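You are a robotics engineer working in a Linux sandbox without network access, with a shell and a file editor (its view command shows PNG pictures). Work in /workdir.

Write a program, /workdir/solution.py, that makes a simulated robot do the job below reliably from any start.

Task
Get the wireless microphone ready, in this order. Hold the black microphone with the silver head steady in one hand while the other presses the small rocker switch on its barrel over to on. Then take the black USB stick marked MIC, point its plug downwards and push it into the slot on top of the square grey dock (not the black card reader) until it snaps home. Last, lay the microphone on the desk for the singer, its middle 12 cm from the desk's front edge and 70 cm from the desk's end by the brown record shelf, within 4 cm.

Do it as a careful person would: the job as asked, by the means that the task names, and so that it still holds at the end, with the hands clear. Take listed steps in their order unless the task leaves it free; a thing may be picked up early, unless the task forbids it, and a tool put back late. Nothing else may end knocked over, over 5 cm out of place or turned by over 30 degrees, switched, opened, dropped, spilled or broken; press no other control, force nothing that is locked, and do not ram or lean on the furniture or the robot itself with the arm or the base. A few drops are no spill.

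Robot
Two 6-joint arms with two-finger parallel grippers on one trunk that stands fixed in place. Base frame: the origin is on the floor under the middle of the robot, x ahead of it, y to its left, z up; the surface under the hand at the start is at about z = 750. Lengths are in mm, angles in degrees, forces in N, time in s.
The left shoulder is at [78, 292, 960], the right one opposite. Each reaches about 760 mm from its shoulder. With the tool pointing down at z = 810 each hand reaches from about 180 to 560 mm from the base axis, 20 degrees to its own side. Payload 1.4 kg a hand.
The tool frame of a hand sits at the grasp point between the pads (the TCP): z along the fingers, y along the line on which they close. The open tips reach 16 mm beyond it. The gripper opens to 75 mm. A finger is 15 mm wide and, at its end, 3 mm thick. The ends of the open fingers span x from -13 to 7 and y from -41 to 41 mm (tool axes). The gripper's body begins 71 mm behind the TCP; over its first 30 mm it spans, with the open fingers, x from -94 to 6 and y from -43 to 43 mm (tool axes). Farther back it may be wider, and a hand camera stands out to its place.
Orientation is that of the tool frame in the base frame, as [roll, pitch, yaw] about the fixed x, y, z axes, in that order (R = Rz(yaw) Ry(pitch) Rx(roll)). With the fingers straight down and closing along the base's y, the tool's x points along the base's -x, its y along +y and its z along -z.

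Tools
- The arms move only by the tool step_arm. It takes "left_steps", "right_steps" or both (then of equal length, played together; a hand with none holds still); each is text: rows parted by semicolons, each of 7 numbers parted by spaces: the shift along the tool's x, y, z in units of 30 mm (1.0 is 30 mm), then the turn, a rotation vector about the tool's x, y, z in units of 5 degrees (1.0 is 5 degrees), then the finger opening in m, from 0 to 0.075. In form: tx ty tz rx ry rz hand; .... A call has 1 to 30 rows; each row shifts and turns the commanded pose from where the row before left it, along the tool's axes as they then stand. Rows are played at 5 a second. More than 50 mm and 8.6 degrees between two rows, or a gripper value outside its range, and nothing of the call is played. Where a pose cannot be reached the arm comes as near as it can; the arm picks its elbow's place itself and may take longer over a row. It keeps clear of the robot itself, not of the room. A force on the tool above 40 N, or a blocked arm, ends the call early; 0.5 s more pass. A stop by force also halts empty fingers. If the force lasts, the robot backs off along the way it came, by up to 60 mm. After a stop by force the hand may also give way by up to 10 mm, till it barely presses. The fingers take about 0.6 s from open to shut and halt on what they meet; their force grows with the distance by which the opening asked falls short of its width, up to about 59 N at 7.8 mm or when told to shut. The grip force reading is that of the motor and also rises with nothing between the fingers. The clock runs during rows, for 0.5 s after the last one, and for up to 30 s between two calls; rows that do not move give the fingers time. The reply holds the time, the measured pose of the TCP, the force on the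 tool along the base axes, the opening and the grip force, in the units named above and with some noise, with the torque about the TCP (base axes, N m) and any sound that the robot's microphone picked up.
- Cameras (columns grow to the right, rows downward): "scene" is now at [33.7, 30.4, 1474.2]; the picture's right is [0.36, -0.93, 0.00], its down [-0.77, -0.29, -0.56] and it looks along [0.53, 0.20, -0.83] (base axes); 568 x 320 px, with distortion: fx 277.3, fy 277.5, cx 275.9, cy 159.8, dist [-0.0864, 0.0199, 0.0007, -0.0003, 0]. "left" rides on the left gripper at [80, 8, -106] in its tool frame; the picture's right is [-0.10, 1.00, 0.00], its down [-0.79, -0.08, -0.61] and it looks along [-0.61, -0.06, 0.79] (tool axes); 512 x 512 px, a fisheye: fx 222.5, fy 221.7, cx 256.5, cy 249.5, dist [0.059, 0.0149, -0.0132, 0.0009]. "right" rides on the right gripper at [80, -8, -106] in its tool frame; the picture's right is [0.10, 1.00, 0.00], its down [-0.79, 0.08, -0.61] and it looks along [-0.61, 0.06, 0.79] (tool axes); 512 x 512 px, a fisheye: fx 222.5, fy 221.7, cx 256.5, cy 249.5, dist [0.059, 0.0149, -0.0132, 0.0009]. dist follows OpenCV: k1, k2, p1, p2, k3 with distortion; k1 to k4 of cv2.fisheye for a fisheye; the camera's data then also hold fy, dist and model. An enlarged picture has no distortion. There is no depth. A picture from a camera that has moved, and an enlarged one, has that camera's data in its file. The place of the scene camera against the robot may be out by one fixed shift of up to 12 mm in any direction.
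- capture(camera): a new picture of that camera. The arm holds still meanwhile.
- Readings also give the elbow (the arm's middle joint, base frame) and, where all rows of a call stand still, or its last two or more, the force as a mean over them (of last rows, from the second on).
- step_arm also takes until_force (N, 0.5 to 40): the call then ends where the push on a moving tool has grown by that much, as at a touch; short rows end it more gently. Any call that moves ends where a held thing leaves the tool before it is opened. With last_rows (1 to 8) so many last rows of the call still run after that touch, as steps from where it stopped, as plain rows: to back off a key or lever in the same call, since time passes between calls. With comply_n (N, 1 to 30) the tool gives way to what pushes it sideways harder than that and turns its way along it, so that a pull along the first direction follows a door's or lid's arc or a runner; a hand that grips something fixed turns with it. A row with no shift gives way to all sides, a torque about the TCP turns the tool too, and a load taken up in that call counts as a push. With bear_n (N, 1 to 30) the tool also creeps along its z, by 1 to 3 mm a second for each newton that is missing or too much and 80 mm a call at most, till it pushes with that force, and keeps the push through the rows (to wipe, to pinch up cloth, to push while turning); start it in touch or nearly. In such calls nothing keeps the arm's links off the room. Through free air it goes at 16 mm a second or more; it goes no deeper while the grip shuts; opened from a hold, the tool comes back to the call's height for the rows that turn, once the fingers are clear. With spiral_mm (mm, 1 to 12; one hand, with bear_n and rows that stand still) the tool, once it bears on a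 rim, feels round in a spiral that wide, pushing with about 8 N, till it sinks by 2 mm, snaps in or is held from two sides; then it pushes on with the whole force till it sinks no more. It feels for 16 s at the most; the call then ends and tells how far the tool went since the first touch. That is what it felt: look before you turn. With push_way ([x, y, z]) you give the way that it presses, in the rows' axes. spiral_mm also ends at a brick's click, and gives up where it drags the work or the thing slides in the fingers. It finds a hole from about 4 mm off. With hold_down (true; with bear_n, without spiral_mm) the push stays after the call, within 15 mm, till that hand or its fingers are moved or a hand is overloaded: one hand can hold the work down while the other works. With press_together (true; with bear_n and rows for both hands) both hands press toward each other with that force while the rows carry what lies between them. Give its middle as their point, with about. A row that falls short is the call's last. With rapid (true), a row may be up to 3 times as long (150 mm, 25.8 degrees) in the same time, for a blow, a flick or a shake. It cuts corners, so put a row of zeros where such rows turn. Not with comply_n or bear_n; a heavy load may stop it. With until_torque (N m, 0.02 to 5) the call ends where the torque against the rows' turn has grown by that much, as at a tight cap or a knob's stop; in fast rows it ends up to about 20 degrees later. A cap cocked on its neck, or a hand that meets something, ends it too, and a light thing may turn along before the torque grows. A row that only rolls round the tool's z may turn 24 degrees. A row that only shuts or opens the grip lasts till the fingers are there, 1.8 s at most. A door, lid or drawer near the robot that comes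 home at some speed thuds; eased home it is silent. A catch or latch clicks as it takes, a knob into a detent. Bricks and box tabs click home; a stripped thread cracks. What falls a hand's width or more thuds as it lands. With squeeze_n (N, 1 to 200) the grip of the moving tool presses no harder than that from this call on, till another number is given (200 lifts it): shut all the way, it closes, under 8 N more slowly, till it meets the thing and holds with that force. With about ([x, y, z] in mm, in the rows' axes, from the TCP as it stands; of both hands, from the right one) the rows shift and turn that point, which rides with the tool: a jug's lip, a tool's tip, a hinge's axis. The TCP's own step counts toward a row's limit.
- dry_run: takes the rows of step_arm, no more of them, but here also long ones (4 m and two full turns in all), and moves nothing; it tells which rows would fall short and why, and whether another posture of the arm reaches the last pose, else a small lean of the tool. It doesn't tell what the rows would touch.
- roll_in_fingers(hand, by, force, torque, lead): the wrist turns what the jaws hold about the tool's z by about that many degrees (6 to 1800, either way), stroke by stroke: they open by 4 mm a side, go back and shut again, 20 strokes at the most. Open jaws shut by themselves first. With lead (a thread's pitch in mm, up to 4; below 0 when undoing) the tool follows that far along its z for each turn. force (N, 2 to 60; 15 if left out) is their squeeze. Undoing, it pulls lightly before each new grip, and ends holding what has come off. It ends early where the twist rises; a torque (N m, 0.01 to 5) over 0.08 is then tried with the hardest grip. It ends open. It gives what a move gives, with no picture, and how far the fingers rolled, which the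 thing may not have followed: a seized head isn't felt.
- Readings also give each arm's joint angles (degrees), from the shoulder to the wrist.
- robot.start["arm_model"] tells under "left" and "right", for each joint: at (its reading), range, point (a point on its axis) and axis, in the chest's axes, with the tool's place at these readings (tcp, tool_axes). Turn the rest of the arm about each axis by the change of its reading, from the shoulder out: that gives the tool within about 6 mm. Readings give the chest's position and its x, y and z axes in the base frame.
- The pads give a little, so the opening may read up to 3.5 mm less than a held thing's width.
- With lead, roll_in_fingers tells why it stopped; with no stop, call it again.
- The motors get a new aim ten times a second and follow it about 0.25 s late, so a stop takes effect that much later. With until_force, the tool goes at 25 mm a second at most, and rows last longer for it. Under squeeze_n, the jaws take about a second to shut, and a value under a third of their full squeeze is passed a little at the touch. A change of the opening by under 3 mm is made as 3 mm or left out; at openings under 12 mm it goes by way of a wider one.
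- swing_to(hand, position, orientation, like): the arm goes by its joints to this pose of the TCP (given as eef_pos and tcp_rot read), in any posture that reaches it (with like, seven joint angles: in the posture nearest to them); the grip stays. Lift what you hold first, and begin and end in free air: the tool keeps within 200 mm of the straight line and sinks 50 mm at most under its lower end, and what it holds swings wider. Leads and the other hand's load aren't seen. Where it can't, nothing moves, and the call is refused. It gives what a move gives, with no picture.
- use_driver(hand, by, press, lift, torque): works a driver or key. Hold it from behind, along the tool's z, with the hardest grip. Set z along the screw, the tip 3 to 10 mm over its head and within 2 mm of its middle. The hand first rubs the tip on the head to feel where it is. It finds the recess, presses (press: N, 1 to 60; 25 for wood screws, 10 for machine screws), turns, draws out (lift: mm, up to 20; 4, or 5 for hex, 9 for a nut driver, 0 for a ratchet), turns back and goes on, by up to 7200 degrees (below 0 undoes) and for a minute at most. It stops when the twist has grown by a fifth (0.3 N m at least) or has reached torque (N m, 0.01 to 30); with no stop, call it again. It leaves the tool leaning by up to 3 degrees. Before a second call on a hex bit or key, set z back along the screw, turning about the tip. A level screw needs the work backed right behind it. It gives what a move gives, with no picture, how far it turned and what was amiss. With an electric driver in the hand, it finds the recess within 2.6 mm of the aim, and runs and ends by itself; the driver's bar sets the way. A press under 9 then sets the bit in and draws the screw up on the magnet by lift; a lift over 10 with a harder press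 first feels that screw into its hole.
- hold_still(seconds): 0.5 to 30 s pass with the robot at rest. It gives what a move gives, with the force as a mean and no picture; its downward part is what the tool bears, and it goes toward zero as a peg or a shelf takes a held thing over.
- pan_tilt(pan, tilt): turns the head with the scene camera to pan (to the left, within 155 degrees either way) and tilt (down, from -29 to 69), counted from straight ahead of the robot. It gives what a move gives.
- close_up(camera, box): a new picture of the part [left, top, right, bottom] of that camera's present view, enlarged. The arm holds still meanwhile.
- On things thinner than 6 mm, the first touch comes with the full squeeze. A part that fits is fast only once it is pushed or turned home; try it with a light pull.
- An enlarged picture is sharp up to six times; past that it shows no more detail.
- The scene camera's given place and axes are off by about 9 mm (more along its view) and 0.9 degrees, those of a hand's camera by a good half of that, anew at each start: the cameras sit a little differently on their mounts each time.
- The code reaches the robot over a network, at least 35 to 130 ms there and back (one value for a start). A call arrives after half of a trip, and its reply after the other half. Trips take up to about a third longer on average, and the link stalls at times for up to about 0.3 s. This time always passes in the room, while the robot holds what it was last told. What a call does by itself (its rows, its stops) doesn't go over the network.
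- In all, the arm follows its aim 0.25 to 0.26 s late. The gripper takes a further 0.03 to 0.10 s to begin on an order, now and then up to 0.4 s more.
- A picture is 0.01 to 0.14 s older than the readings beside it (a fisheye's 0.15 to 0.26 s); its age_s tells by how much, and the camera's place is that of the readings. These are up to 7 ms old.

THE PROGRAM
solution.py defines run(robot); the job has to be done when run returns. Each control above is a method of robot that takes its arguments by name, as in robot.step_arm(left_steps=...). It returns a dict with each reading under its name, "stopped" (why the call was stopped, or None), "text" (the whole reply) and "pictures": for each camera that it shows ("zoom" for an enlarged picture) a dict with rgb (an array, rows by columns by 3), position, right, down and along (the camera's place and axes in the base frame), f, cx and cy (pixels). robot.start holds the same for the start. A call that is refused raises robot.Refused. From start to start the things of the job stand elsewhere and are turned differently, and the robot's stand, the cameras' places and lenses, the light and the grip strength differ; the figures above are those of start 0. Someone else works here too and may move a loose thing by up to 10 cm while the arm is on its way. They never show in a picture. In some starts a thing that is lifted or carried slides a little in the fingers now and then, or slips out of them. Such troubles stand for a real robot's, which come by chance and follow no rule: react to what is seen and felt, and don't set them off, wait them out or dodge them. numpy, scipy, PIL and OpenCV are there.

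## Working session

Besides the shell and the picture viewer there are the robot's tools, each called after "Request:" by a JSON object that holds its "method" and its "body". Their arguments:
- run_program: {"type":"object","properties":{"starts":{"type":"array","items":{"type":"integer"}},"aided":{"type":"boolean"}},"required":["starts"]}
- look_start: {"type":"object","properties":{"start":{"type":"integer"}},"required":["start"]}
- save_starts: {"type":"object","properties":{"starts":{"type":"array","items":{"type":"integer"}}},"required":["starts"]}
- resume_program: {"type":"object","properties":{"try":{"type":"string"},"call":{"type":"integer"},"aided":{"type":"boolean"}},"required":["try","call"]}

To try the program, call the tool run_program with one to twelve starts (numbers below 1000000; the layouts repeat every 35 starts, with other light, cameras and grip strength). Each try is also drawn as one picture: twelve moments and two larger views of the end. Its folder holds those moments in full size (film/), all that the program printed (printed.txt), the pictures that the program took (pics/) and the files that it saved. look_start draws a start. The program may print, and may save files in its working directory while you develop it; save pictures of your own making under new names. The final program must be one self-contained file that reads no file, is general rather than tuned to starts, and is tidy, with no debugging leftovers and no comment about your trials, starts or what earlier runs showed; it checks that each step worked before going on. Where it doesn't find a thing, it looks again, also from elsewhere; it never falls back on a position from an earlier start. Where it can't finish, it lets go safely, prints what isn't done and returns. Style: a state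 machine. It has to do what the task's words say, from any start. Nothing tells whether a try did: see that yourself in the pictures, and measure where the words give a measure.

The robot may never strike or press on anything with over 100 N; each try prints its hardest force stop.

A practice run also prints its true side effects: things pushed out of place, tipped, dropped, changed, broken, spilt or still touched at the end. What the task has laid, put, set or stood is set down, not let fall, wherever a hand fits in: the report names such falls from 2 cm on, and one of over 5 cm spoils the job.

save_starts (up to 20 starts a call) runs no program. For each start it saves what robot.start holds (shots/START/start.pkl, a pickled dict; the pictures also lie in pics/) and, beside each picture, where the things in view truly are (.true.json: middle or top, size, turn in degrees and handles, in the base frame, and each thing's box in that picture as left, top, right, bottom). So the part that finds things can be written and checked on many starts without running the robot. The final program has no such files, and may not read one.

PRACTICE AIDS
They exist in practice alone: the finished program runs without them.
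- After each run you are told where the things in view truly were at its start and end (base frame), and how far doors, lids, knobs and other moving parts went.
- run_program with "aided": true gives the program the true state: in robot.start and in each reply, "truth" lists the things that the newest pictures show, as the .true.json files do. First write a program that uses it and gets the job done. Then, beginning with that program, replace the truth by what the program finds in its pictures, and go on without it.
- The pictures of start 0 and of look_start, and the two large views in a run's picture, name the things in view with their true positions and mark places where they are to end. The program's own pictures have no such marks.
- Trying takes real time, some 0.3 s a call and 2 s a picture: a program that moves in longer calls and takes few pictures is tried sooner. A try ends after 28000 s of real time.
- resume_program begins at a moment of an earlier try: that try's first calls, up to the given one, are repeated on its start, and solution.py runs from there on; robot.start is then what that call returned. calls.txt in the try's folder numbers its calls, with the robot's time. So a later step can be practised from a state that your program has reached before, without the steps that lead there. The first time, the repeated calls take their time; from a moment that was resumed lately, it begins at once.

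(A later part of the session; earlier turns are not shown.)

Request:
{"method": "run_program", "body": {"starts": [185,247,188,189,190,191,192,194,195,196]}}

```text
start 185: the program ran to its end; ended at 352 s after 229 calls; force stops 0; side effects: none; picture: runs/099_start185/film.png
truly, at the start (base frame, mm): wireless microphone middle [522.0, 101.0, 772.0], turned -135.0 degrees; usb dock middle [549.0, -119.0, 764.0], turned -49.0 degrees; microphone receiver middle [410.0, -14.0, 754.0], turned -135.0 degrees; pitch wheel middle [382.0, -403.0, 790.0], turned to -0.0 degrees (shut -40.0, open 40.0); modulation wheel middle [361.0, -425.0, 790.0], turned to -0.0 degrees (shut 0.0, open 80.0); volume slider middle [338.0, -447.0, 813.0], slid to 22.0 (shut 0.0, open 44.0); usb stick middle [545.0, -240.0, 754.0], turned -65.0 degrees
truly, at the end (base frame, mm): wireless microphone middle [363.0, -91.0, 772.0], turned -3.0 degrees; microphone switch middle [352.0, -70.0, 787.0], turned to 10.0 degrees (shut -10.0, open 10.0); usb dock middle [549.0, -115.0, 764.0], turned -49.0 degrees; first octave g key middle [255.0, -547.0, 799.0], turned to -0.0 degrees (shut 0.0, open 3.0); first octave f key middle [272.0, -528.0, 799.0], turned to -0.0 degrees (shut 0.0, open 3.0); first octave a key middle [237.0, -566.0, 799.0], turned to -0.0 degrees (shut 0.0, open 3.0); first octave f sharp key middle [289.0, -559.0, 804.0], turned to -0.0 degrees (shut 0.0, open 3.0); first octave e key middle [286.0, -515.0, 799.0], turned to -0.0 degrees (shut 0.0, open 3.0); first octave g sharp key middle [270.0, -579.0, 804.0], turned to -0.0 degrees (shut 0.0, open 3.0); first octave b key middle [219.0, -584.0, 799.0], turned to -0.0 degrees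 (shut 0.0, open 3.0); first octave a sharp key middle [251.0, -599.0, 804.0], turned to -0.0 degrees (shut 0.0, open 3.0); first octave d sharp key middle [318.0, -529.0, 804.0], turned to -0.0 degrees (shut 0.0, open 3.0); first octave d key middle [305.0, -497.0, 799.0], turned to -0.0 degrees (shut 0.0, open 3.0); second octave c key middle [206.0, -598.0, 799.0], turned to -0.0 degrees (shut 0.0, open 3.0); first octave c sharp key middle [338.0, -508.0, 804.0], turned to -0.0 degrees (shut 0.0, open 3.0); second octave c sharp key middle [222.0, -629.0, 804.0], turned to -0.0 degrees (shut 0.0, open 3.0)
truly, parts that move: pitch wheel turns from -40 (shut) to 40 (open) degrees: -0 at the start, -0 to -0 on the way, -0 at the end; modulation wheel turns from 0 (shut) to 80 (open) degrees: -0 at the start, -0 to -0 on the way, -0 at the end; volume slider slides from 0 (shut) to 44 (open) mm: 22 at the start, 22 to 22 on the way, 22 at the end; first octave g key turns from 0 (shut) to 3 (open) degrees: -0 at the start, -0 to -0 on the way, -0 at the end; first octave f key turns from 0 (shut) to 3 (open) degrees: -0 at the start, -0 to -0 on the way, -0 at the end; first octave a key turns from 0 (shut) to 3 (open) degrees: -0 at the start, -0 to -0 on the way, -0 at the end; first octave g sharp key turns from 0 (shut) to 3 (open) degrees: -0 at the start, -0 to -0 on the way, -0 at the end; first octave f sharp key turns from 0 (shut) to 3 (open) degrees: -0 at the start, -0 to -0 on the way, -0 at the end
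take_mic: a move fell short: stopped in row 7 (left hand): the held thing left the tool; the commanded pose is now the measured one
done: switch the microphone on
done: plug the MIC stick into the dock
done: lay the microphone at the singer's place

start 247: the program ran to its end; ended at 447 s after 289 calls; force stops 0; side effects: none; picture: runs/099_start247/film.png
truly, at the start (base frame, mm): wireless microphone middle [522.0, 30.0, 772.0], turned -135.0 degrees; usb dock middle [673.0, -339.0, 766.0], turned 60.0 degrees; microphone receiver middle [410.0, -85.0, 754.0], turned -135.0 degrees; pitch wheel middle [382.0, -474.0, 790.0], turned to -0.0 degrees (shut -40.0, open 40.0); usb stick middle [545.0, -310.0, 754.0], turned -65.0 degrees; modulation wheel middle [361.0, -495.0, 790.0], turned to -0.0 degrees (shut 0.0, open 80.0); volume slider middle [338.0, -518.0, 813.0], slid to 22.0 (shut 0.0, open 44.0); octave down button middle [425.0, -515.0, 807.0], slid to -0.0 (shut 0.0, open 2.0); usb stick middle [604.0, -322.0, 755.0], turned -56.0 degrees; octave up button middle [405.0, -537.0, 807.0], slid to -0.0 (shut 0.0, open 2.0); first octave c key middle [322.0, -548.0, 799.0], turned to -0.0 degrees (shut 0.0, open 3.0)
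truly, at the end (base frame, mm): wireless microphone middle [374.0, -140.0, 772.0], turned -13.0 degrees; microphone switch middle [367.0, -118.0, 787.0], turned to 10.0 degrees (shut -10.0, open 10.0); usb dock middle [678.0, -344.0, 766.0], turned 59.0 degrees; desk front top [138.0, -421.0, 750.0], turned -135.0 degrees; volume slider middle [338.0, -518.0, 813.0], slid to 22.0 (shut 0.0, open 44.0); first octave d key middle [305.0, -568.0, 799.0], turned to -0.0 degrees (shut 0.0, open 3.0); first octave e key middle [286.0, -586.0, 799.0], turned to -0.0 degrees (shut 0.0, open 3.0); first octave c key middle [322.0, -548.0, 799.0], turned to -0.0 degrees (shut 0.0, open 3.0); first octave f key middle [272.0, -599.0, 799.0], turned to -0.0 degrees (shut 0.0, open 3.0); first octave g key middle [255.0, -618.0, 799.0], turned to -0.0 degrees (shut 0.0, open 3.0); first octave d sharp key middle [318.0, -600.0, 804.0], turned to -0.0 degrees (shut 0.0, open 3.0); first octave c sharp key middle [338.0, -579.0, 804.0], turned to -0.0 degrees (shut 0.0, open 3.0); first octave f sharp key middle [289.0, -630.0, 804.0], turned to -0.0 degrees (shut 0.0, open 3.0); first octave a key middle [237.0, -637.0, 799.0], turned to -0.0 degrees (shut 0.0, open 3.0); modulation wheel middle [361.0, -495.0, 790.0], turned to -0.0 degrees (shut 0.0, open 80.0); first octave g sharp key middle [270.0, -650.0, 804.0], turned to -0.0 degrees (shut 0.0, open 3.0)
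truly, parts that move: pitch wheel turns from -40 (shut) to 40 (open) degrees: -0 at the start, -0 to -0 on the way, -0 at the end; modulation wheel turns from 0 (shut) to 80 (open) degrees: -0 at the start, -0 to -0 on the way, -0 at the end; volume slider slides from 0 (shut) to 44 (open) mm: 22 at the start, 22 to 22 on the way, 22 at the end; octave down button slides from 0 (shut) to 2 (open) mm: -0 at the start, -0 to -0 on the way, -0 at the end; octave up button slides from 0 (shut) to 2 (open) mm: -0 at the start, -0 to -0 on the way, -0 at the end; first octave c key turns from 0 (shut) to 3 (open) degrees: -0 at the start, -0 to -0 on the way, -0 at the end; first octave d key turns from 0 (shut) to 3 (open) degrees: -0 at the start, -0 to -0 on the way, -0 at the end; first octave e key turns from 0 (shut) to 3 (open) degrees: -0 at the start, -0 to -0 on the way, -0 at the end
take_mic: a move fell short: stopped in row 8 (left hand): the held thing left the tool; the commanded pose is now the measured one
take_mic: a move fell short: stopped in row 6 (left hand): the held thing left the tool; the commanded pose is now the measured one
done: switch the microphone on
done: plug the MIC stick into the dock
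done: lay the microphone at the singer's place

start 188: the program ran to its end; ended at 374 s after 227 calls; force stops 0; side effects: none; picture: runs/099_start188/film.png
truly, at the start (base frame, mm): wireless microphone middle [522.0, 30.0, 772.0], turned -135.0 degrees; usb dock middle [593.0, -175.0, 766.0], turned 63.0 degrees; microphone receiver middle [410.0, -85.0, 754.0], turned -135.0 degrees; usb stick middle [545.0, -310.0, 754.0], turned -65.0 degrees
truly, at the end (base frame, mm): wireless microphone middle [372.0, -149.0, 772.0], turned -135.0 degrees; microphone switch middle [367.0, -126.0, 787.0], turned to 10.0 degrees (shut -10.0, open 10.0); usb dock middle [594.0, -168.0, 766.0], turned 68.0 degrees; desk front top [138.0, -421.0, 750.0], turned -135.0 degrees; volume slider middle [338.0, -518.0, 813.0], slid to 22.0 (shut 0.0, open 44.0); first octave d key middle [305.0, -568.0, 799.0], turned to -0.0 degrees (shut 0.0, open 3.0); first octave e key middle [286.0, -586.0, 799.0], turned to -0.0 degrees (shut 0.0, open 3.0); first octave c key middle [322.0, -548.0, 799.0], turned to -0.0 degrees (shut 0.0, open 3.0); first octave f key middle [272.0, -599.0, 799.0], turned to -0.0 degrees (shut 0.0, open 3.0); first octave g key middle [255.0, -618.0, 799.0], turned to -0.0 degrees (shut 0.0, open 3.0); first octave d sharp key middle [318.0, -600.0, 804.0], turned to -0.0 degrees (shut 0.0, open 3.0); first octave c sharp key middle [338.0, -579.0, 804.0], turned to -0.0 degrees (shut 0.0, open 3.0); first octave f sharp key middle [289.0, -630.0, 804.0], turned to -0.0 degrees (shut 0.0, open 3.0); first octave a key middle [237.0, -637.0, 799.0], turned to -0.0 degrees (shut 0.0, open 3.0); modulation wheel middle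 [361.0, -495.0, 790.0], turned to -0.0 degrees (shut 0.0, open 80.0); first octave g sharp key middle [270.0, -650.0, 804.0], turned to -0.0 degrees (shut 0.0, open 3.0)
truly, parts that move: volume slider slides from 0 (shut) to 44 (open) mm: 22 at the start, 22 to 22 on the way, 22 at the end; first octave d key turns from 0 (shut) to 3 (open) degrees: -0 at the start, -0 to -0 on the way, -0 at the end; first octave e key turns from 0 (shut) to 3 (open) degrees: -0 at the start, -0 to -0 on the way, -0 at the end; first octave c key turns from 0 (shut) to 3 (open) degrees: -0 at the start, -0 to -0 on the way, -0 at the end; first octave f key turns from 0 (shut) to 3 (open) degrees: -0 at the start, -0 to -0 on the way, -0 at the end; first octave g key turns from 0 (shut) to 3 (open) degrees: -0 at the start, -0 to -0 on the way, -0 at the end; first octave d sharp key turns from 0 (shut) to 3 (open) degrees: -0 at the start, -0 to -0 on the way, -0 at the end; first octave c sharp key turns from 0 (shut) to 3 (open) degrees: -0 at the start, -0 to -0 on the way, -0 at the end
done: switch the microphone on
done: plug the MIC stick into the dock
done: lay the microphone at the singer's place

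start 189: the program ran to its end; ended at 431 s after 277 calls; force stops 0; side effects: none; picture: runs/099_start189/film.png
truly, at the start (base frame, mm): wireless microphone middle [487.0, 66.0, 772.0], turned -135.0 degrees; usb dock middle [554.0, -121.0, 764.0], turned -4.0 degrees; microphone receiver middle [375.0, -49.0, 754.0], turned -135.0 degrees; reader cord middle [536.0, -72.0, 764.0]; pitch wheel middle [347.0, -438.0, 790.0], turned to -0.0 degrees (shut -40.0, open 40.0); usb stick middle [510.0, -275.0, 754.0], turned -65.0 degrees; modulation wheel middle [326.0, -460.0, 790.0], turned to -0.0 degrees (shut 0.0, open 80.0); volume slider middle [303.0, -482.0, 813.0], slid to 22.0 (shut 0.0, open 44.0); octave down button middle [390.0, -480.0, 807.0], slid to -0.0 (shut 0.0, open 2.0); usb stick middle [550.0, -295.0, 754.0], turned -57.0 degrees
truly, at the end (base frame, mm): wireless microphone middle [332.0, -120.0, 772.0], turned -134.0 degrees; microphone switch middle [326.0, -97.0, 787.0], turned to 10.0 degrees (shut -10.0, open 10.0); usb dock middle [527.0, -119.0, 764.0], turned -15.0 degrees; volume slider middle [303.0, -482.0, 813.0], slid to 22.0 (shut 0.0, open 44.0); first octave d key middle [270.0, -532.0, 799.0], turned to -0.0 degrees (shut 0.0, open 3.0); first octave e key middle [251.0, -550.0, 799.0], turned to -0.0 degrees (shut 0.0, open 3.0); first octave c key middle [287.0, -513.0, 799.0], turned to -0.0 degrees (shut 0.0, open 3.0); first octave f key middle [236.0, -563.0, 799.0], turned to -0.0 degrees (shut 0.0, open 3.0); first octave d sharp key middle [282.0, -564.0, 804.0], turned to -0.0 degrees (shut 0.0, open 3.0); first octave c sharp key middle [302.0, -544.0, 804.0], turned to -0.0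 degrees (shut 0.0, open 3.0); first octave g key middle [220.0, -583.0, 799.0], turned to -0.0 degrees (shut 0.0, open 3.0); first octave f sharp key middle [253.0, -595.0, 804.0], turned to -0.0 degrees (shut 0.0, open 3.0); midi keyboard power switch middle [347.0, -525.0, 808.0], turned to 10.0 degrees (shut -10.0, open 10.0); first octave g sharp key middle [234.0, -615.0, 804.0], turned to -0.0 degrees (shut 0.0, open 3.0); first octave a key middle [202.0, -601.0, 799.0], turned to -0.0 degrees (shut 0.0, open 3.0); first octave a sharp key middle [215.0, -634.0, 804.0], turned to -0.0 degrees (shut 0.0, open 3.0)
truly, parts that move: pitch wheel turns from -40 (shut) to 40 (open) degrees: -0 at the start, -0 to -0 on the way, -0 at the end; modulation wheel turns from 0 (shut) to 80 (open) degrees: -0 at the start, -0 to -0 on the way, -0 at the end; volume slider slides from 0 (shut) to 44 (open) mm: 22 at the start, 22 to 22 on the way, 22 at the end; octave down button slides from 0 (shut) to 2 (open) mm: -0 at the start, -0 to -0 on the way, -0 at the end; first octave d key turns from 0 (shut) to 3 (open) degrees: -0 at the start, -0 to -0 on the way, -0 at the end; first octave e key turns from 0 (shut) to 3 (open) degrees: -0 at the start, -0 to -0 on the way, -0 at the end; first octave c key turns from 0 (shut) to 3 (open) degrees: -0 at the start, -0 to -0 on the way, -0 at the end; first octave f key turns from 0 (shut) to 3 (open) degrees: -0 at the start, -0 to -0 on the way, -0 at the end
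done: switch the microphone on
done: plug the MIC stick into the dock
done: lay the microphone at the singer's place

start 190: the program ran to its end; ended at 296 s after 186 calls; force stops 0; side effects: none; picture: runs/099_start190/film.png
truly, at the start (base frame, mm): wireless microphone middle [522.0, 101.0, 772.0], turned -135.0 degrees; microphone switch middle [516.0, 124.0, 787.0], turned to -10.0 degrees (shut -10.0, open 10.0); usb dock middle [604.0, -103.0, 766.0], turned 90.0 degrees; pitch wheel middle [382.0, -403.0, 790.0], turned to -0.0 degrees (shut -40.0, open 40.0); modulation wheel middle [361.0, -425.0, 790.0], turned to -0.0 degrees (shut 0.0, open 80.0); octave down button middle [425.0, -445.0, 807.0], slid to -0.0 (shut 0.0, open 2.0); volume slider middle [338.0, -447.0, 813.0], slid to 22.0 (shut 0.0, open 44.0); octave up button middle [405.0, -466.0, 807.0], slid to -0.0 (shut 0.0, open 2.0); usb stick middle [545.0, -240.0, 754.0], turned -65.0 degrees; midi keyboard power switch middle [382.0, -489.0, 808.0], turned to 10.0 degrees (shut -10.0, open 10.0); first octave c key middle [322.0, -477.0, 799.0], turned to -0.0 degrees (shut 0.0, open 3.0); usb stick middle [561.0, -351.0, 754.0], turned -73.0 degrees; usb stick middle [582.0, -306.0, 754.0], turned -35.0 degrees; usb stick middle [585.0, -259.0, 754.0], turned -57.0 degrees; first octave c sharp key middle [338.0, -508.0, 804.0], turned to -0.0 degrees (shut 0.0, open 3.0); first octave d key middle [305.0, -497.0, 799.0], turned to -0.0 degrees (shut 0.0, open 3.0)
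truly, at the end (base frame, mm): wireless microphone middle [373.0, -80.0, 772.0], turned -137.0 degrees; microphone switch middle [368.0, -57.0, 787.0], turned to 10.0 degrees (shut -10.0, open 10.0); usb dock middle [617.0, -117.0, 766.0], turned 81.0 degrees; first octave f key middle [272.0, -528.0, 799.0], turned to -0.0 degrees (shut 0.0, open 3.0); first octave g key middle [255.0, -547.0, 799.0], turned to -0.0 degrees (shut 0.0, open 3.0); first octave e key middle [286.0, -515.0, 799.0], turned to -0.0 degrees (shut 0.0, open 3.0); first octave a key middle [237.0, -566.0, 799.0], turned to -0.0 degrees (shut 0.0, open 3.0); first octave f sharp key middle [289.0, -559.0, 804.0], turned to -0.0 degrees (shut 0.0, open 3.0); first octave g sharp key middle [270.0, -579.0, 804.0], turned to -0.0 degrees (shut 0.0, open 3.0); first octave d key middle [305.0, -497.0, 799.0], turned to -0.0 degrees (shut 0.0, open 3.0); first octave d sharp key middle [318.0, -529.0, 804.0], turned to -0.0 degrees (shut 0.0, open 3.0); first octave b key middle [219.0, -584.0, 799.0], turned to -0.0 degrees (shut 0.0, open 3.0); first octave a sharp key middle [251.0, -599.0, 804.0], turned to -0.0 degrees (shut 0.0, open 3.0); volume slider middle [338.0, -447.0, 813.0], slid to 22.0 (shut 0.0, open 44.0); first octave c key middle [322.0, -477.0, 799.0], turned to -0.0 degrees (shut 0.0, open 3.0); first octave c sharp key middle [338.0, -508.0, 804.0], turned to -0.0 degrees (shut 0.0, open 3.0)
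truly, parts that move: microphone switch turns from -10 (shut) to 10 (open) degrees: -10 at the start, -10 to 10 on the way, 10 at the end; pitch wheel turns from -40 (shut) to 40 (open) degrees: -0 at the start, -0 to -0 on the way, -0 at the end; modulation wheel turns from 0 (shut) to 80 (open) degrees: -0 at the start, -0 to -0 on the way, -0 at the end; octave down button slides from 0 (shut) to 2 (open) mm: -0 at the start, -0 to -0 on the way, -0 at the end; volume slider slides from 0 (shut) to 44 (open) mm: 22 at the start, 22 to 22 on the way, 22 at the end; octave up button slides from 0 (shut) to 2 (open) mm: -0 at the start, -0 to -0 on the way, -0 at the end; midi keyboard power switch turns from -10 (shut) to 10 (open) degrees: 10 at the start, 10 to 10 on the way, 10 at the end; first octave c key turns from 0 (shut) to 3 (open) degrees: -0 at the start, -0 to -0 on the way, -0 at the end
done: switch the microphone on
done: plug the MIC stick into the dock
done: lay the microphone at the singer's place

start 191: the program ran to its end; ended at 407 s after 251 calls; force stops 0; side effects: none; picture: runs/099_start191/film.png
truly, at the start (base frame, mm): wireless microphone middle [557.0, 137.0, 772.0], turned -135.0 degrees; microphone switch middle [552.0, 159.0, 787.0], turned to -10.0 degrees (shut -10.0, open 10.0); usb dock middle [620.0, -54.0, 764.0], turned -90.0 degrees; desk front top [173.0, -315.0, 750.0], turned -135.0 degrees; pitch wheel middle [417.0, -368.0, 790.0], turned to -0.0 degrees (shut -40.0, open 40.0); modulation wheel middle [396.0, -389.0, 790.0], turned to -0.0 degrees (shut 0.0, open 80.0); volume slider middle [374.0, -412.0, 813.0], slid to 22.0 (shut 0.0, open 44.0); octave down button middle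 [461.0, -409.0, 807.0], slid to -0.0 (shut 0.0, open 2.0); octave up button middle [440.0, -431.0, 807.0], slid to -0.0 (shut 0.0, open 2.0); first octave c key middle [358.0, -442.0, 799.0], turned to -0.0 degrees (shut 0.0, open 3.0); midi keyboard power switch middle [418.0, -454.0, 808.0], turned to 10.0 degrees (shut -10.0, open 10.0); first octave d key middle [341.0, -462.0, 799.0], turned to -0.0 degrees (shut 0.0, open 3.0); first octave c sharp key middle [373.0, -473.0, 804.0], turned to -0.0 degrees (shut 0.0, open 3.0); first octave e key middle [322.0, -480.0, 799.0], turned to -0.0 degrees (shut 0.0, open 3.0); first octave d sharp key middle [353.0, -494.0, 804.0], turned to -0.0 degrees (shut 0.0, open 3.0); first octave f key middle [307.0, -493.0, 799.0], turned to -0.0 degrees (shut 0.0, open 3.0)
truly, at the end (base frame, mm): wireless microphone middle [404.0, -59.0, 772.0], turned -137.0 degrees; microphone switch middle [399.0, -36.0, 787.0], turned to 10.0 degrees (shut -10.0, open 10.0); usb dock middle [620.0, -60.0, 764.0], turned -88.0 degrees; desk front top [173.0, -315.0, 750.0], turned -135.0 degrees; first octave b key middle [254.0, -548.0, 799.0], turned to -0.0 degrees (shut 0.0, open 3.0); first octave a key middle [273.0, -531.0, 799.0], turned to -0.0 degrees (shut 0.0, open 3.0); second octave c key middle [242.0, -563.0, 799.0], turned to -0.0 degrees (shut 0.0, open 3.0); first octave g key middle [291.0, -512.0, 799.0], turned to -0.0 degrees (shut 0.0, open 3.0); first octave a sharp key middle [286.0, -564.0, 804.0], turned to -0.0 degrees (shut 0.0, open 3.0); first octave g sharp key middle [305.0, -544.0, 804.0], turned to -0.0 degrees (shut 0.0, open 3.0); first octave f key middle [307.0, -493.0, 799.0], turned to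 -0.0 degrees (shut 0.0, open 3.0); second octave d key middle [224.0, -583.0, 799.0], turned to -0.0 degrees (shut 0.0, open 3.0); second octave c sharp key middle [257.0, -594.0, 804.0], turned to -0.0 degrees (shut 0.0, open 3.0); first octave f sharp key middle [324.0, -524.0, 804.0], turned to -0.0 degrees (shut 0.0, open 3.0); first octave e key middle [322.0, -480.0, 799.0], turned to -0.0 degrees (shut 0.0, open 3.0); second octave e key middle [205.0, -601.0, 799.0], turned to -0.0 degrees (shut 0.0, open 3.0)
truly, parts that move: microphone switch turns from -10 (shut) to 10 (open) degrees: -10 at the start, -10 to 10 on the way, 10 at the end; pitch wheel turns from -40 (shut) to 40 (open) degrees: -0 at the start, -0 to -0 on the way, -0 at the end; modulation wheel turns from 0 (shut) to 80 (open) degrees: -0 at the start, -0 to -0 on the way, -0 at the end; volume slider slides from 0 (shut) to 44 (open) mm: 22 at the start, 22 to 22 on the way, 22 at the end; octave down button slides from 0 (shut) to 2 (open) mm: -0 at the start, -0 to -0 on the way, -0 at the end; octave up button slides from 0 (shut) to 2 (open) mm: -0 at the start, -0 to -0 on the way, -0 at the end; first octave c key turns from 0 (shut) to 3 (open) degrees: -0 at the start, -0 to -0 on the way, -0 at the end; midi keyboard power switch turns from -10 (shut) to 10 (open) degrees: 10 at the start, 10 to 10 on the way, 10 at the end
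done: switch the microphone on
done: plug the MIC stick into the dock
done: lay the microphone at the singer's place

start 192: the program ran to its end; ended at 417 s after 265 calls; force stops 0; side effects: none; picture: runs/099_start192/film.png
truly, at the start (base frame, mm): wireless microphone middle [522.0, 101.0, 772.0], turned -135.0 degrees; microphone switch middle [516.0, 124.0, 787.0], turned to -10.0 degrees (shut -10.0, open 10.0); usb dock middle [599.0, -108.0, 767.0], turned 18.0 degrees; pitch wheel middle [382.0, -403.0, 790.0], turned to -0.0 degrees (shut -40.0, open 40.0); modulation wheel middle [361.0, -425.0, 790.0], turned to -0.0 degrees (shut 0.0, open 80.0); octave down button middle [425.0, -445.0, 807.0], slid to -0.0 (shut 0.0, open 2.0); volume slider middle [338.0, -447.0, 813.0], slid to 22.0 (shut 0.0, open 44.0); octave up button middle [405.0, -466.0, 807.0], slid to -0.0 (shut 0.0, open 2.0); usb stick middle [545.0, -240.0, 754.0], turned -65.0 degrees; midi keyboard power switch middle [382.0, -489.0, 808.0], turned to 10.0 degrees (shut -10.0, open 10.0); first octave c key middle [322.0, -477.0, 799.0], turned to -0.0 degrees (shut 0.0, open 3.0); usb stick middle [561.0, -351.0, 754.0], turned -73.0 degrees; usb stick middle [582.0, -306.0, 754.0], turned -35.0 degrees; usb stick middle [585.0, -259.0, 754.0], turned -57.0 degrees; first octave c sharp key middle [338.0, -508.0, 804.0], turned to -0.0 degrees (shut 0.0, open 3.0); first octave d key middle [305.0, -497.0, 799.0], turned to -0.0 degrees (shut 0.0, open 3.0)
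truly, at the end (base frame, mm): wireless microphone middle [370.0, -93.0, 772.0], turned -138.0 degrees; microphone switch middle [366.0, -70.0, 787.0], turned to 10.0 degrees (shut -10.0, open 10.0); usb dock middle [606.0, -107.0, 766.0], turned 25.0 degrees; first octave f key middle [272.0, -528.0, 799.0], turned to -0.0 degrees (shut 0.0, open 3.0); first octave g key middle [255.0, -547.0, 799.0], turned to -0.0 degrees (shut 0.0, open 3.0); first octave e key middle [286.0, -515.0, 799.0], turned to -0.0 degrees (shut 0.0, open 3.0); first octave a key middle [237.0, -566.0, 799.0], turned to -0.0 degrees (shut 0.0, open 3.0); first octave f sharp key middle [289.0, -559.0, 804.0], turned to -0.0 degrees (shut 0.0, open 3.0); first octave g sharp key middle [270.0, -579.0, 804.0], turned to -0.0 degrees (shut 0.0, open 3.0); first octave d key middle [305.0, -497.0, 799.0], turned to -0.0 degrees (shut 0.0, open 3.0); first octave b key middle [219.0, -584.0, 799.0], turned to -0.0 degrees (shut 0.0, open 3.0); first octave d sharp key middle [318.0, -529.0, 804.0], turned to -0.0 degrees (shut 0.0, open 3.0); first octave a sharp key middle [251.0, -599.0, 804.0], turned to -0.0 degrees (shut 0.0, open 3.0); second octave c key middle [206.0, -598.0, 799.0], turned to -0.0 degrees (shut 0.0, open 3.0); volume slider middle [338.0, -447.0, 813.0], slid to 22.0 (shut 0.0, open 44.0); first octave c key middle [322.0, -477.0, 799.0], turned to -0.0 degrees (shut 0.0, open 3.0)
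truly, parts that move: microphone switch turns from -10 (shut) to 10 (open) degrees: -10 at the start, -10 to 10 on the way, 10 at the end; pitch wheel turns from -40 (shut) to 40 (open) degrees: -0 at the start, -0 to -0 on the way, -0 at the end; modulation wheel turns from 0 (shut) to 80 (open) degrees: -0 at the start, -0 to -0 on the way, -0 at the end; octave down button slides from 0 (shut) to 2 (open) mm: -0 at the start, -0 to -0 on the way, -0 at the end; volume slider slides from 0 (shut) to 44 (open) mm: 22 at the start, 22 to 22 on the way, 22 at the end; octave up button slides from 0 (shut) to 2 (open) mm: -0 at the start, -0 to -0 on the way, -0 at the end; midi keyboard power switch turns from -10 (shut) to 10 (open) degrees: 10 at the start, 10 to 10 on the way, 10 at the end; first octave c key turns from 0 (shut) to 3 (open) degrees: -0 at the start, -0 to -0 on the way, -0 at the end
take_mic: a move fell short: stopped in row 7 (left hand): the held thing left the tool; the commanded pose is now the measured one
done: switch the microphone on
done: plug the MIC stick into the dock
done: lay the microphone at the singer's place

start 194: the program ran to its end; ended at 348 s after 242 calls; force stops 0; side effects: none; picture: runs/099_start194/film.png
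truly, at the start (base frame, mm): wireless microphone middle [522.0, 172.0, 772.0], turned -135.0 degrees; microphone switch middle [516.0, 195.0, 787.0], turned to -10.0 degrees (shut -10.0, open 10.0); usb dock middle [574.0, -12.0, 766.0], turned 177.0 degrees; pitch wheel middle [382.0, -332.0, 790.0], turned to -0.0 degrees (shut -40.0, open 40.0); octave down button middle [425.0, -374.0, 807.0], slid to -0.0 (shut 0.0, open 2.0); modulation wheel middle [361.0, -354.0, 790.0], turned to -0.0 degrees (shut 0.0, open 80.0); volume slider middle [338.0, -376.0, 813.0], slid to 22.0 (shut 0.0, open 44.0); octave up button middle [405.0, -396.0, 807.0], slid to -0.0 (shut 0.0, open 2.0); midi keyboard power switch middle [382.0, -419.0, 808.0], turned to 10.0 degrees (shut -10.0, open 10.0); first octave c key middle [322.0, -407.0, 799.0], turned to -0.0 degrees (shut 0.0, open 3.0); first octave c sharp key middle [338.0, -438.0, 804.0], turned to -0.0 degrees (shut 0.0, open 3.0); first octave d key middle [305.0, -426.0, 799.0], turned to -0.0 degrees (shut 0.0, open 3.0); first octave d sharp key middle [318.0, -458.0, 804.0], turned to -0.0 degrees (shut 0.0, open 3.0); first octave e key middle [286.0, -444.0, 799.0], turned to -0.0 degrees (shut 0.0, open 3.0); usb stick middle [561.0, -280.0, 754.0], turned -73.0 degrees; first octave f key middle [272.0, -457.0, 799.0], turned to -0.0 degrees (shut 0.0, open 3.0)
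truly, at the end (base frame, mm): wireless microphone middle [370.0, -14.0, 772.0], turned 11.0 degrees; microphone switch middle [353.0, 5.0, 784.0], turned to 10.0 degrees (shut -10.0, open 10.0); usb dock middle [572.0, -16.0, 766.0], turned 178.0 degrees; first octave a sharp key middle [251.0, -528.0, 804.0], turned to -0.0 degrees (shut 0.0, open 3.0); first octave g sharp key middle [270.0, -508.0, 804.0], turned to -0.0 degrees (shut 0.0, open 3.0); first octave b key middle [219.0, -513.0, 799.0], turned to -0.0 degrees (shut 0.0, open 3.0); first octave a key middle [237.0, -495.0, 799.0], turned to -0.0 degrees (shut 0.0, open 3.0); second octave c sharp key middle [222.0, -559.0, 804.0], turned to -0.0 degrees (shut 0.0, open 3.0); second octave c key middle [206.0, -528.0, 799.0], turned to -0.0 degrees (shut 0.0, open 3.0); first octave g key middle [255.0, -477.0, 799.0], turned to -0.0 degrees (shut 0.0, open 3.0); first octave f sharp key middle [289.0, -489.0, 804.0], turned to -0.0 degrees (shut 0.0, open 3.0); second octave d key middle [189.0, -548.0, 799.0], turned to -0.0 degrees (shut 0.0, open 3.0); second octave d sharp key middle [202.0, -579.0, 804.0], turned to -0.0 degrees (shut 0.0, open 3.0); first octave f key middle [272.0, -457.0, 799.0], turned to -0.0 degrees (shut 0.0, open 3.0); second octave e key middle [170.0, -566.0, 799.0], turned to -0.0 degrees (shut 0.0, open 3.0); first octave e key middle [286.0, -444.0, 799.0], turned to -0.0 degrees (shut 0.0, open 3.0)
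truly, parts that move: microphone switch turns from -10 (shut) to 10 (open) degrees: -10 at the start, -10 to 10 on the way, 10 at the end; pitch wheel turns from -40 (shut) to 40 (open) degrees: -0 at the start, -0 to -0 on the way, -0 at the end; octave down button slides from 0 (shut) to 2 (open) mm: -0 at the start, -0 to -0 on the way, -0 at the end; modulation wheel turns from 0 (shut) to 80 (open) degrees: -0 at the start, -0 to -0 on the way, -0 at the end; volume slider slides from 0 (shut) to 44 (open) mm: 22 at the start, 22 to 22 on the way, 22 at the end; octave up button slides from 0 (shut) to 2 (open) mm: -0 at the start, -0 to -0 on the way, -0 at the end; midi keyboard power switch turns from -10 (shut) to 10 (open) degrees: 10 at the start, 10 to 10 on the way, 10 at the end; first octave c key turns from 0 (shut) to 3 (open) degrees: -0 at the start, -0 to -0 on the way, -0 at the end
done: switch the microphone on
done: plug the MIC stick into the dock
done: lay the microphone at the singer's place

start 195: the program ran to its end; ended at 430 s after 250 calls; force stops 0; side effects: none; picture: runs/099_start195/film.png
truly, at the start (base frame, mm): wireless microphone middle [522.0, 31.0, 772.0], turned -135.0 degrees; usb dock middle [570.0, -195.0, 766.0], turned 29.0 degrees; microphone receiver middle [410.0, -85.0, 754.0], turned -135.0 degrees; reader cord middle [555.0, -125.0, 758.0]; pitch wheel middle [382.0, -474.0, 790.0], turned to -0.0 degrees (shut -40.0, open 40.0); usb stick middle [545.0, -310.0, 754.0], turned -65.0 degrees
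truly, at the end (base frame, mm): wireless microphone middle [361.0, -152.0, 772.0], turned -137.0 degrees; microphone switch middle [356.0, -129.0, 787.0], turned to 10.0 degrees (shut -10.0, open 10.0); usb dock middle [567.0, -190.0, 766.0], turned 33.0 degrees; desk front top [138.0, -421.0, 750.0], turned -135.0 degrees; volume slider middle [338.0, -518.0, 813.0], slid to 22.0 (shut 0.0, open 44.0); first octave d key middle [305.0, -568.0, 799.0], turned to -0.0 degrees (shut 0.0, open 3.0); first octave e key middle [286.0, -586.0, 799.0], turned to -0.0 degrees (shut 0.0, open 3.0); first octave c key middle [323.0, -548.0, 799.0], turned to -0.0 degrees (shut 0.0, open 3.0); first octave f key middle [272.0, -599.0, 799.0], turned to -0.0 degrees (shut 0.0, open 3.0); first octave g key middle [255.0, -618.0, 799.0], turned to -0.0 degrees (shut 0.0, open 3.0); first octave d sharp key middle [318.0, -600.0, 804.0], turned to -0.0 degrees (shut 0.0, open 3.0); first octave c sharp key middle [338.0, -579.0, 804.0], turned to -0.0 degrees (shut 0.0, open 3.0); first octave f sharp key middle [289.0, -630.0, 804.0], turned to -0.0 degrees (shut 0.0, open 3.0); first octave a key middle [237.0, -637.0, 799.0], turned to -0.0 degrees (shut 0.0, open 3.0); modulation wheel middle [361.0, -495.0, 790.0], turned to -0.0 degrees (shut 0.0, open 80.0); first octave g sharp key middle [270.0, -650.0, 804.0], turned to -0.0 degrees (shut 0.0, open 3.0)
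truly, parts that move: pitch wheel turns from -40 (shut) to 40 (open) degrees: -0 at the start, -0 to -0 on the way, -0 at the end; volume slider slides from 0 (shut) to 44 (open) mm: 22 at the start, 22 to 22 on the way, 22 at the end; first octave d key turns from 0 (shut) to 3 (open) degrees: -0 at the start, -0 to -0 on the way, -0 at the end; first octave e key turns from 0 (shut) to 3 (open) degrees: -0 at the start, -0 to -0 on the way, -0 at the end; first octave c key turns from 0 (shut) to 3 (open) degrees: -0 at the start, -0 to -0 on the way, -0 at the end; first octave f key turns from 0 (shut) to 3 (open) degrees: -0 at the start, -0 to -0 on the way, -0 at the end; first octave g key turns from 0 (shut) to 3 (open) degrees: -0 at the start, -0 to -0 on the way, -0 at the end; first octave d sharp key turns from 0 (shut) to 3 (open) degrees: -0 at the start, -0 to -0 on the way, -0 at the end
done: switch the microphone on
done: plug the MIC stick into the dock
done: lay the microphone at the singer's place

start 196: the program ran to its end; ended at 330 s after 206 calls; force stops 0; side effects: none; picture: runs/099_start196/film.png
truly, at the start (base frame, mm): wireless microphone middle [487.0, 137.0, 772.0], turned -135.0 degrees; microphone switch middle [481.0, 159.0, 787.0], turned to -10.0 degrees (shut -10.0, open 10.0); usb dock middle [531.0, -66.0, 764.0], turned -152.0 degrees; pitch wheel middle [347.0, -368.0, 790.0], turned to -0.0 degrees (shut -40.0, open 40.0); octave down button middle [390.0, -409.0, 807.0], slid to -0.0 (shut 0.0, open 2.0); modulation wheel middle [326.0, -389.0, 790.0], turned to -0.0 degrees (shut 0.0, open 80.0); octave up button middle [369.0, -431.0, 807.0], slid to -0.0 (shut 0.0, open 2.0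); volume slider middle [303.0, -412.0, 813.0], slid to 22.0 (shut 0.0, open 44.0); midi keyboard power switch middle [347.0, -454.0, 808.0], turned to 10.0 degrees (shut -10.0, open 10.0); usb stick middle [526.0, -316.0, 754.0], turned -73.0 degrees; usb stick middle [510.0, -204.0, 754.0], turned -65.0 degrees; first octave c key middle [287.0, -442.0, 799.0], turned to -0.0 degrees (shut 0.0, open 3.0); usb stick middle [546.0, -270.0, 754.0], turned -35.0 degrees; usb stick middle [550.0, -224.0, 754.0], turned -57.0 degrees; first octave c sharp key middle [302.0, -473.0, 804.0], turned to -0.0 degrees (shut 0.0, open 3.0); first octave d key middle [270.0, -462.0, 799.0], turned to -0.0 degrees (shut 0.0, open 3.0)
truly, at the end (base frame, mm): wireless microphone middle [328.0, -54.0, 772.0], turned -134.0 degrees; microphone switch middle [322.0, -32.0, 787.0], turned to 10.0 degrees (shut -10.0, open 10.0); usb dock middle [529.0, -64.0, 764.0], turned -153.0 degrees; first octave f sharp key middle [253.0, -524.0, 804.0], turned to -0.0 degrees (shut 0.0, open 3.0); first octave g sharp key middle [234.0, -544.0, 804.0], turned to -0.0 degrees (shut 0.0, open 3.0); first octave f key middle [236.0, -493.0, 799.0], turned to -0.0 degrees (shut 0.0, open 3.0); first octave g key middle [220.0, -512.0, 799.0], turned to -0.0 degrees (shut 0.0, open 3.0); first octave d sharp key middle [282.0, -494.0, 804.0], turned to -0.0 degrees (shut 0.0, open 3.0); first octave e key middle [251.0, -480.0, 799.0], turned to -0.0 degrees (shut 0.0, open 3.0); first octave a key middle [202.0, -531.0, 799.0], turned to -0.0 degrees (shut 0.0, open 3.0); first octave a sharp key middle [215.0, -564.0, 804.0], turned to -0.0 degrees (shut 0.0, open 3.0); first octave d key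 middle [270.0, -462.0, 799.0], turned to -0.0 degrees (shut 0.0, open 3.0); first octave c sharp key middle [302.0, -473.0, 804.0], turned to -0.0 degrees (shut 0.0, open 3.0); first octave b key middle [183.0, -548.0, 799.0], turned to -0.0 degrees (shut 0.0, open 3.0); first octave c key middle [287.0, -442.0, 799.0], turned to -0.0 degrees (shut 0.0, open 3.0); second octave c key middle [171.0, -563.0, 799.0], turned to -0.0 degrees (shut 0.0, open 3.0)
truly, parts that move: microphone switch turns from -10 (shut) to 10 (open) degrees: -10 at the start, -10 to 10 on the way, 10 at the end; pitch wheel turns from -40 (shut) to 40 (open) degrees: -0 at the start, -0 to -0 on the way, -0 at the end; octave down button slides from 0 (shut) to 2 (open) mm: -0 at the start, -0 to -0 on the way, -0 at the end; modulation wheel turns from 0 (shut) to 80 (open) degrees: -0 at the start, -0 to -0 on the way, -0 at the end; octave up button slides from 0 (shut) to 2 (open) mm: -0 at the start, -0 to -0 on the way, -0 at the end; volume slider slides from 0 (shut) to 44 (open) mm: 22 at the start, 22 to 22 on the way, 22 at the end; midi keyboard power switch turns from -10 (shut) to 10 (open) degrees: 10 at the start, 10 to 10 on the way, 10 at the end; first octave c key turns from 0 (shut) to 3 (open) degrees: -0 at the start, -0 to -0 on the way, -0 at the end
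done: switch the microphone on
done: plug the MIC stick into the dock
done: lay the microphone at the singer's place
```

```bash
cd /workdir && ls && ls src dev && cat dev/build.sh && wc -l src/*
```

```text
__pycache__
dev
pics
runs
shots
solution.py
src
src_ctx10a
src_ctx11a
src_ctx12a
src_ctx14a
src_ctx15a
src_ctx15b
src_ctx16a
src_ctx16b
src_ctx9a
start0
dev:
brief.sh
build.sh
calib.py
common.py
dbg.py
debug.py
dockfit.pkl
dockz.pkl
e1.py
e10.py
e11.py
e12.py
e13.py
e14.py
e15.py
e16.py
e17.py
e18.py
e19.py
e2.py
e20.py
e21.py
e22.py
e3.py
e30.py
e31.py
e4.py
e5.py
e6.py
e7.py
e74.py
e79.py
e8.py
e80.py
e81.py
e9.py
e90.py
e91.py
e92.py
e93.py
e9x.py
e_tidy.py
ed.py
entries.py
few.py
goals.py
ik.py
ins.sh
kin.py
last.sh
lib.py
m0.png
m18.png
m27.png
m9.png
mag0.npy
mag1.npy
micz.pkl
mont.py
presses.py
shapes.py
sheet.py
snap.py
snaps.py
t1.py
t10.py
t100.py
t101.py
t102.py
t11.py
t12.py
t13.py
t14.py
t15.py
t16.py
t17.py
t18.py
t19.py
t2.py
t20.py
t21.py
t22.py
t23.py
t24.py
t25.py
t26.py
t27.py
t28.py
t29.py
t3.py
t30.py
t31.py
t32.py
t33.py
t34.py
t35.py
t36.py
t37.py
t38.py
t39.py
t4.py
t40.py
t41.py
t42.py
t43.py
t44.py
t45.py
t46.py
t47.py
t48.py
t49.py
t5.py
t50.py
t51.py
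t52.py
t53.py
t54.py
t55.py
t56.py
t57.py
t58.py
t59.py
t6.py
t60.py
t61.py
t62.py
t63.py
t64.py
t65.py
t66.py
t67.py
t68.py
t7.py
t73.py
t74.py
t75.npy
t75.py
t8.py
t82.py
t9.py
t90.py
t91.py
t92.py
t93.py
t94.py
t95.py
t96.py
t97.py
t98.py
t99.py
v.png
v1.png
v2.png
views.py
vis.py
xlib.py
xp.py
zooms.py

src:
p1_geometry.py
p2_vision.py
p3_things.py
p4_arm.py
p5_plans.py
p6_job.py
#!/bin/bash
# build.sh [experiment.py] -> solution.py with debug hooks;  build.sh final -> tidy program; build.sh resume RUN N [experiment.py]
cd /workdir
if [ "$1" = final ]; then cat src/p*.py | grep -vE '^\s*(say|tr|peek)\(' > solution.py
elif [ "$1" = resume ]; then R=$(ls -d /workdir/runs/$2*|head -1); (cat src/p*.py ${4:+dev/$4}; echo "RESUME='$R/snap$3.pkl'"; cat dev/debug.py) > solution.py; basename $R; grep "== snap $3 " $R/log.txt
else cat src/p*.py ${1:+dev/$1} dev/debug.py > solution.py; fi
python3 -m py_compile solution.py
  166 src/p1_geometry.py
  246 src/p2_vision.py
  249 src/p3_things.py
  368 src/p4_arm.py
  246 src/p5_plans.py
  606 src/p6_job.py
 1881 total
```

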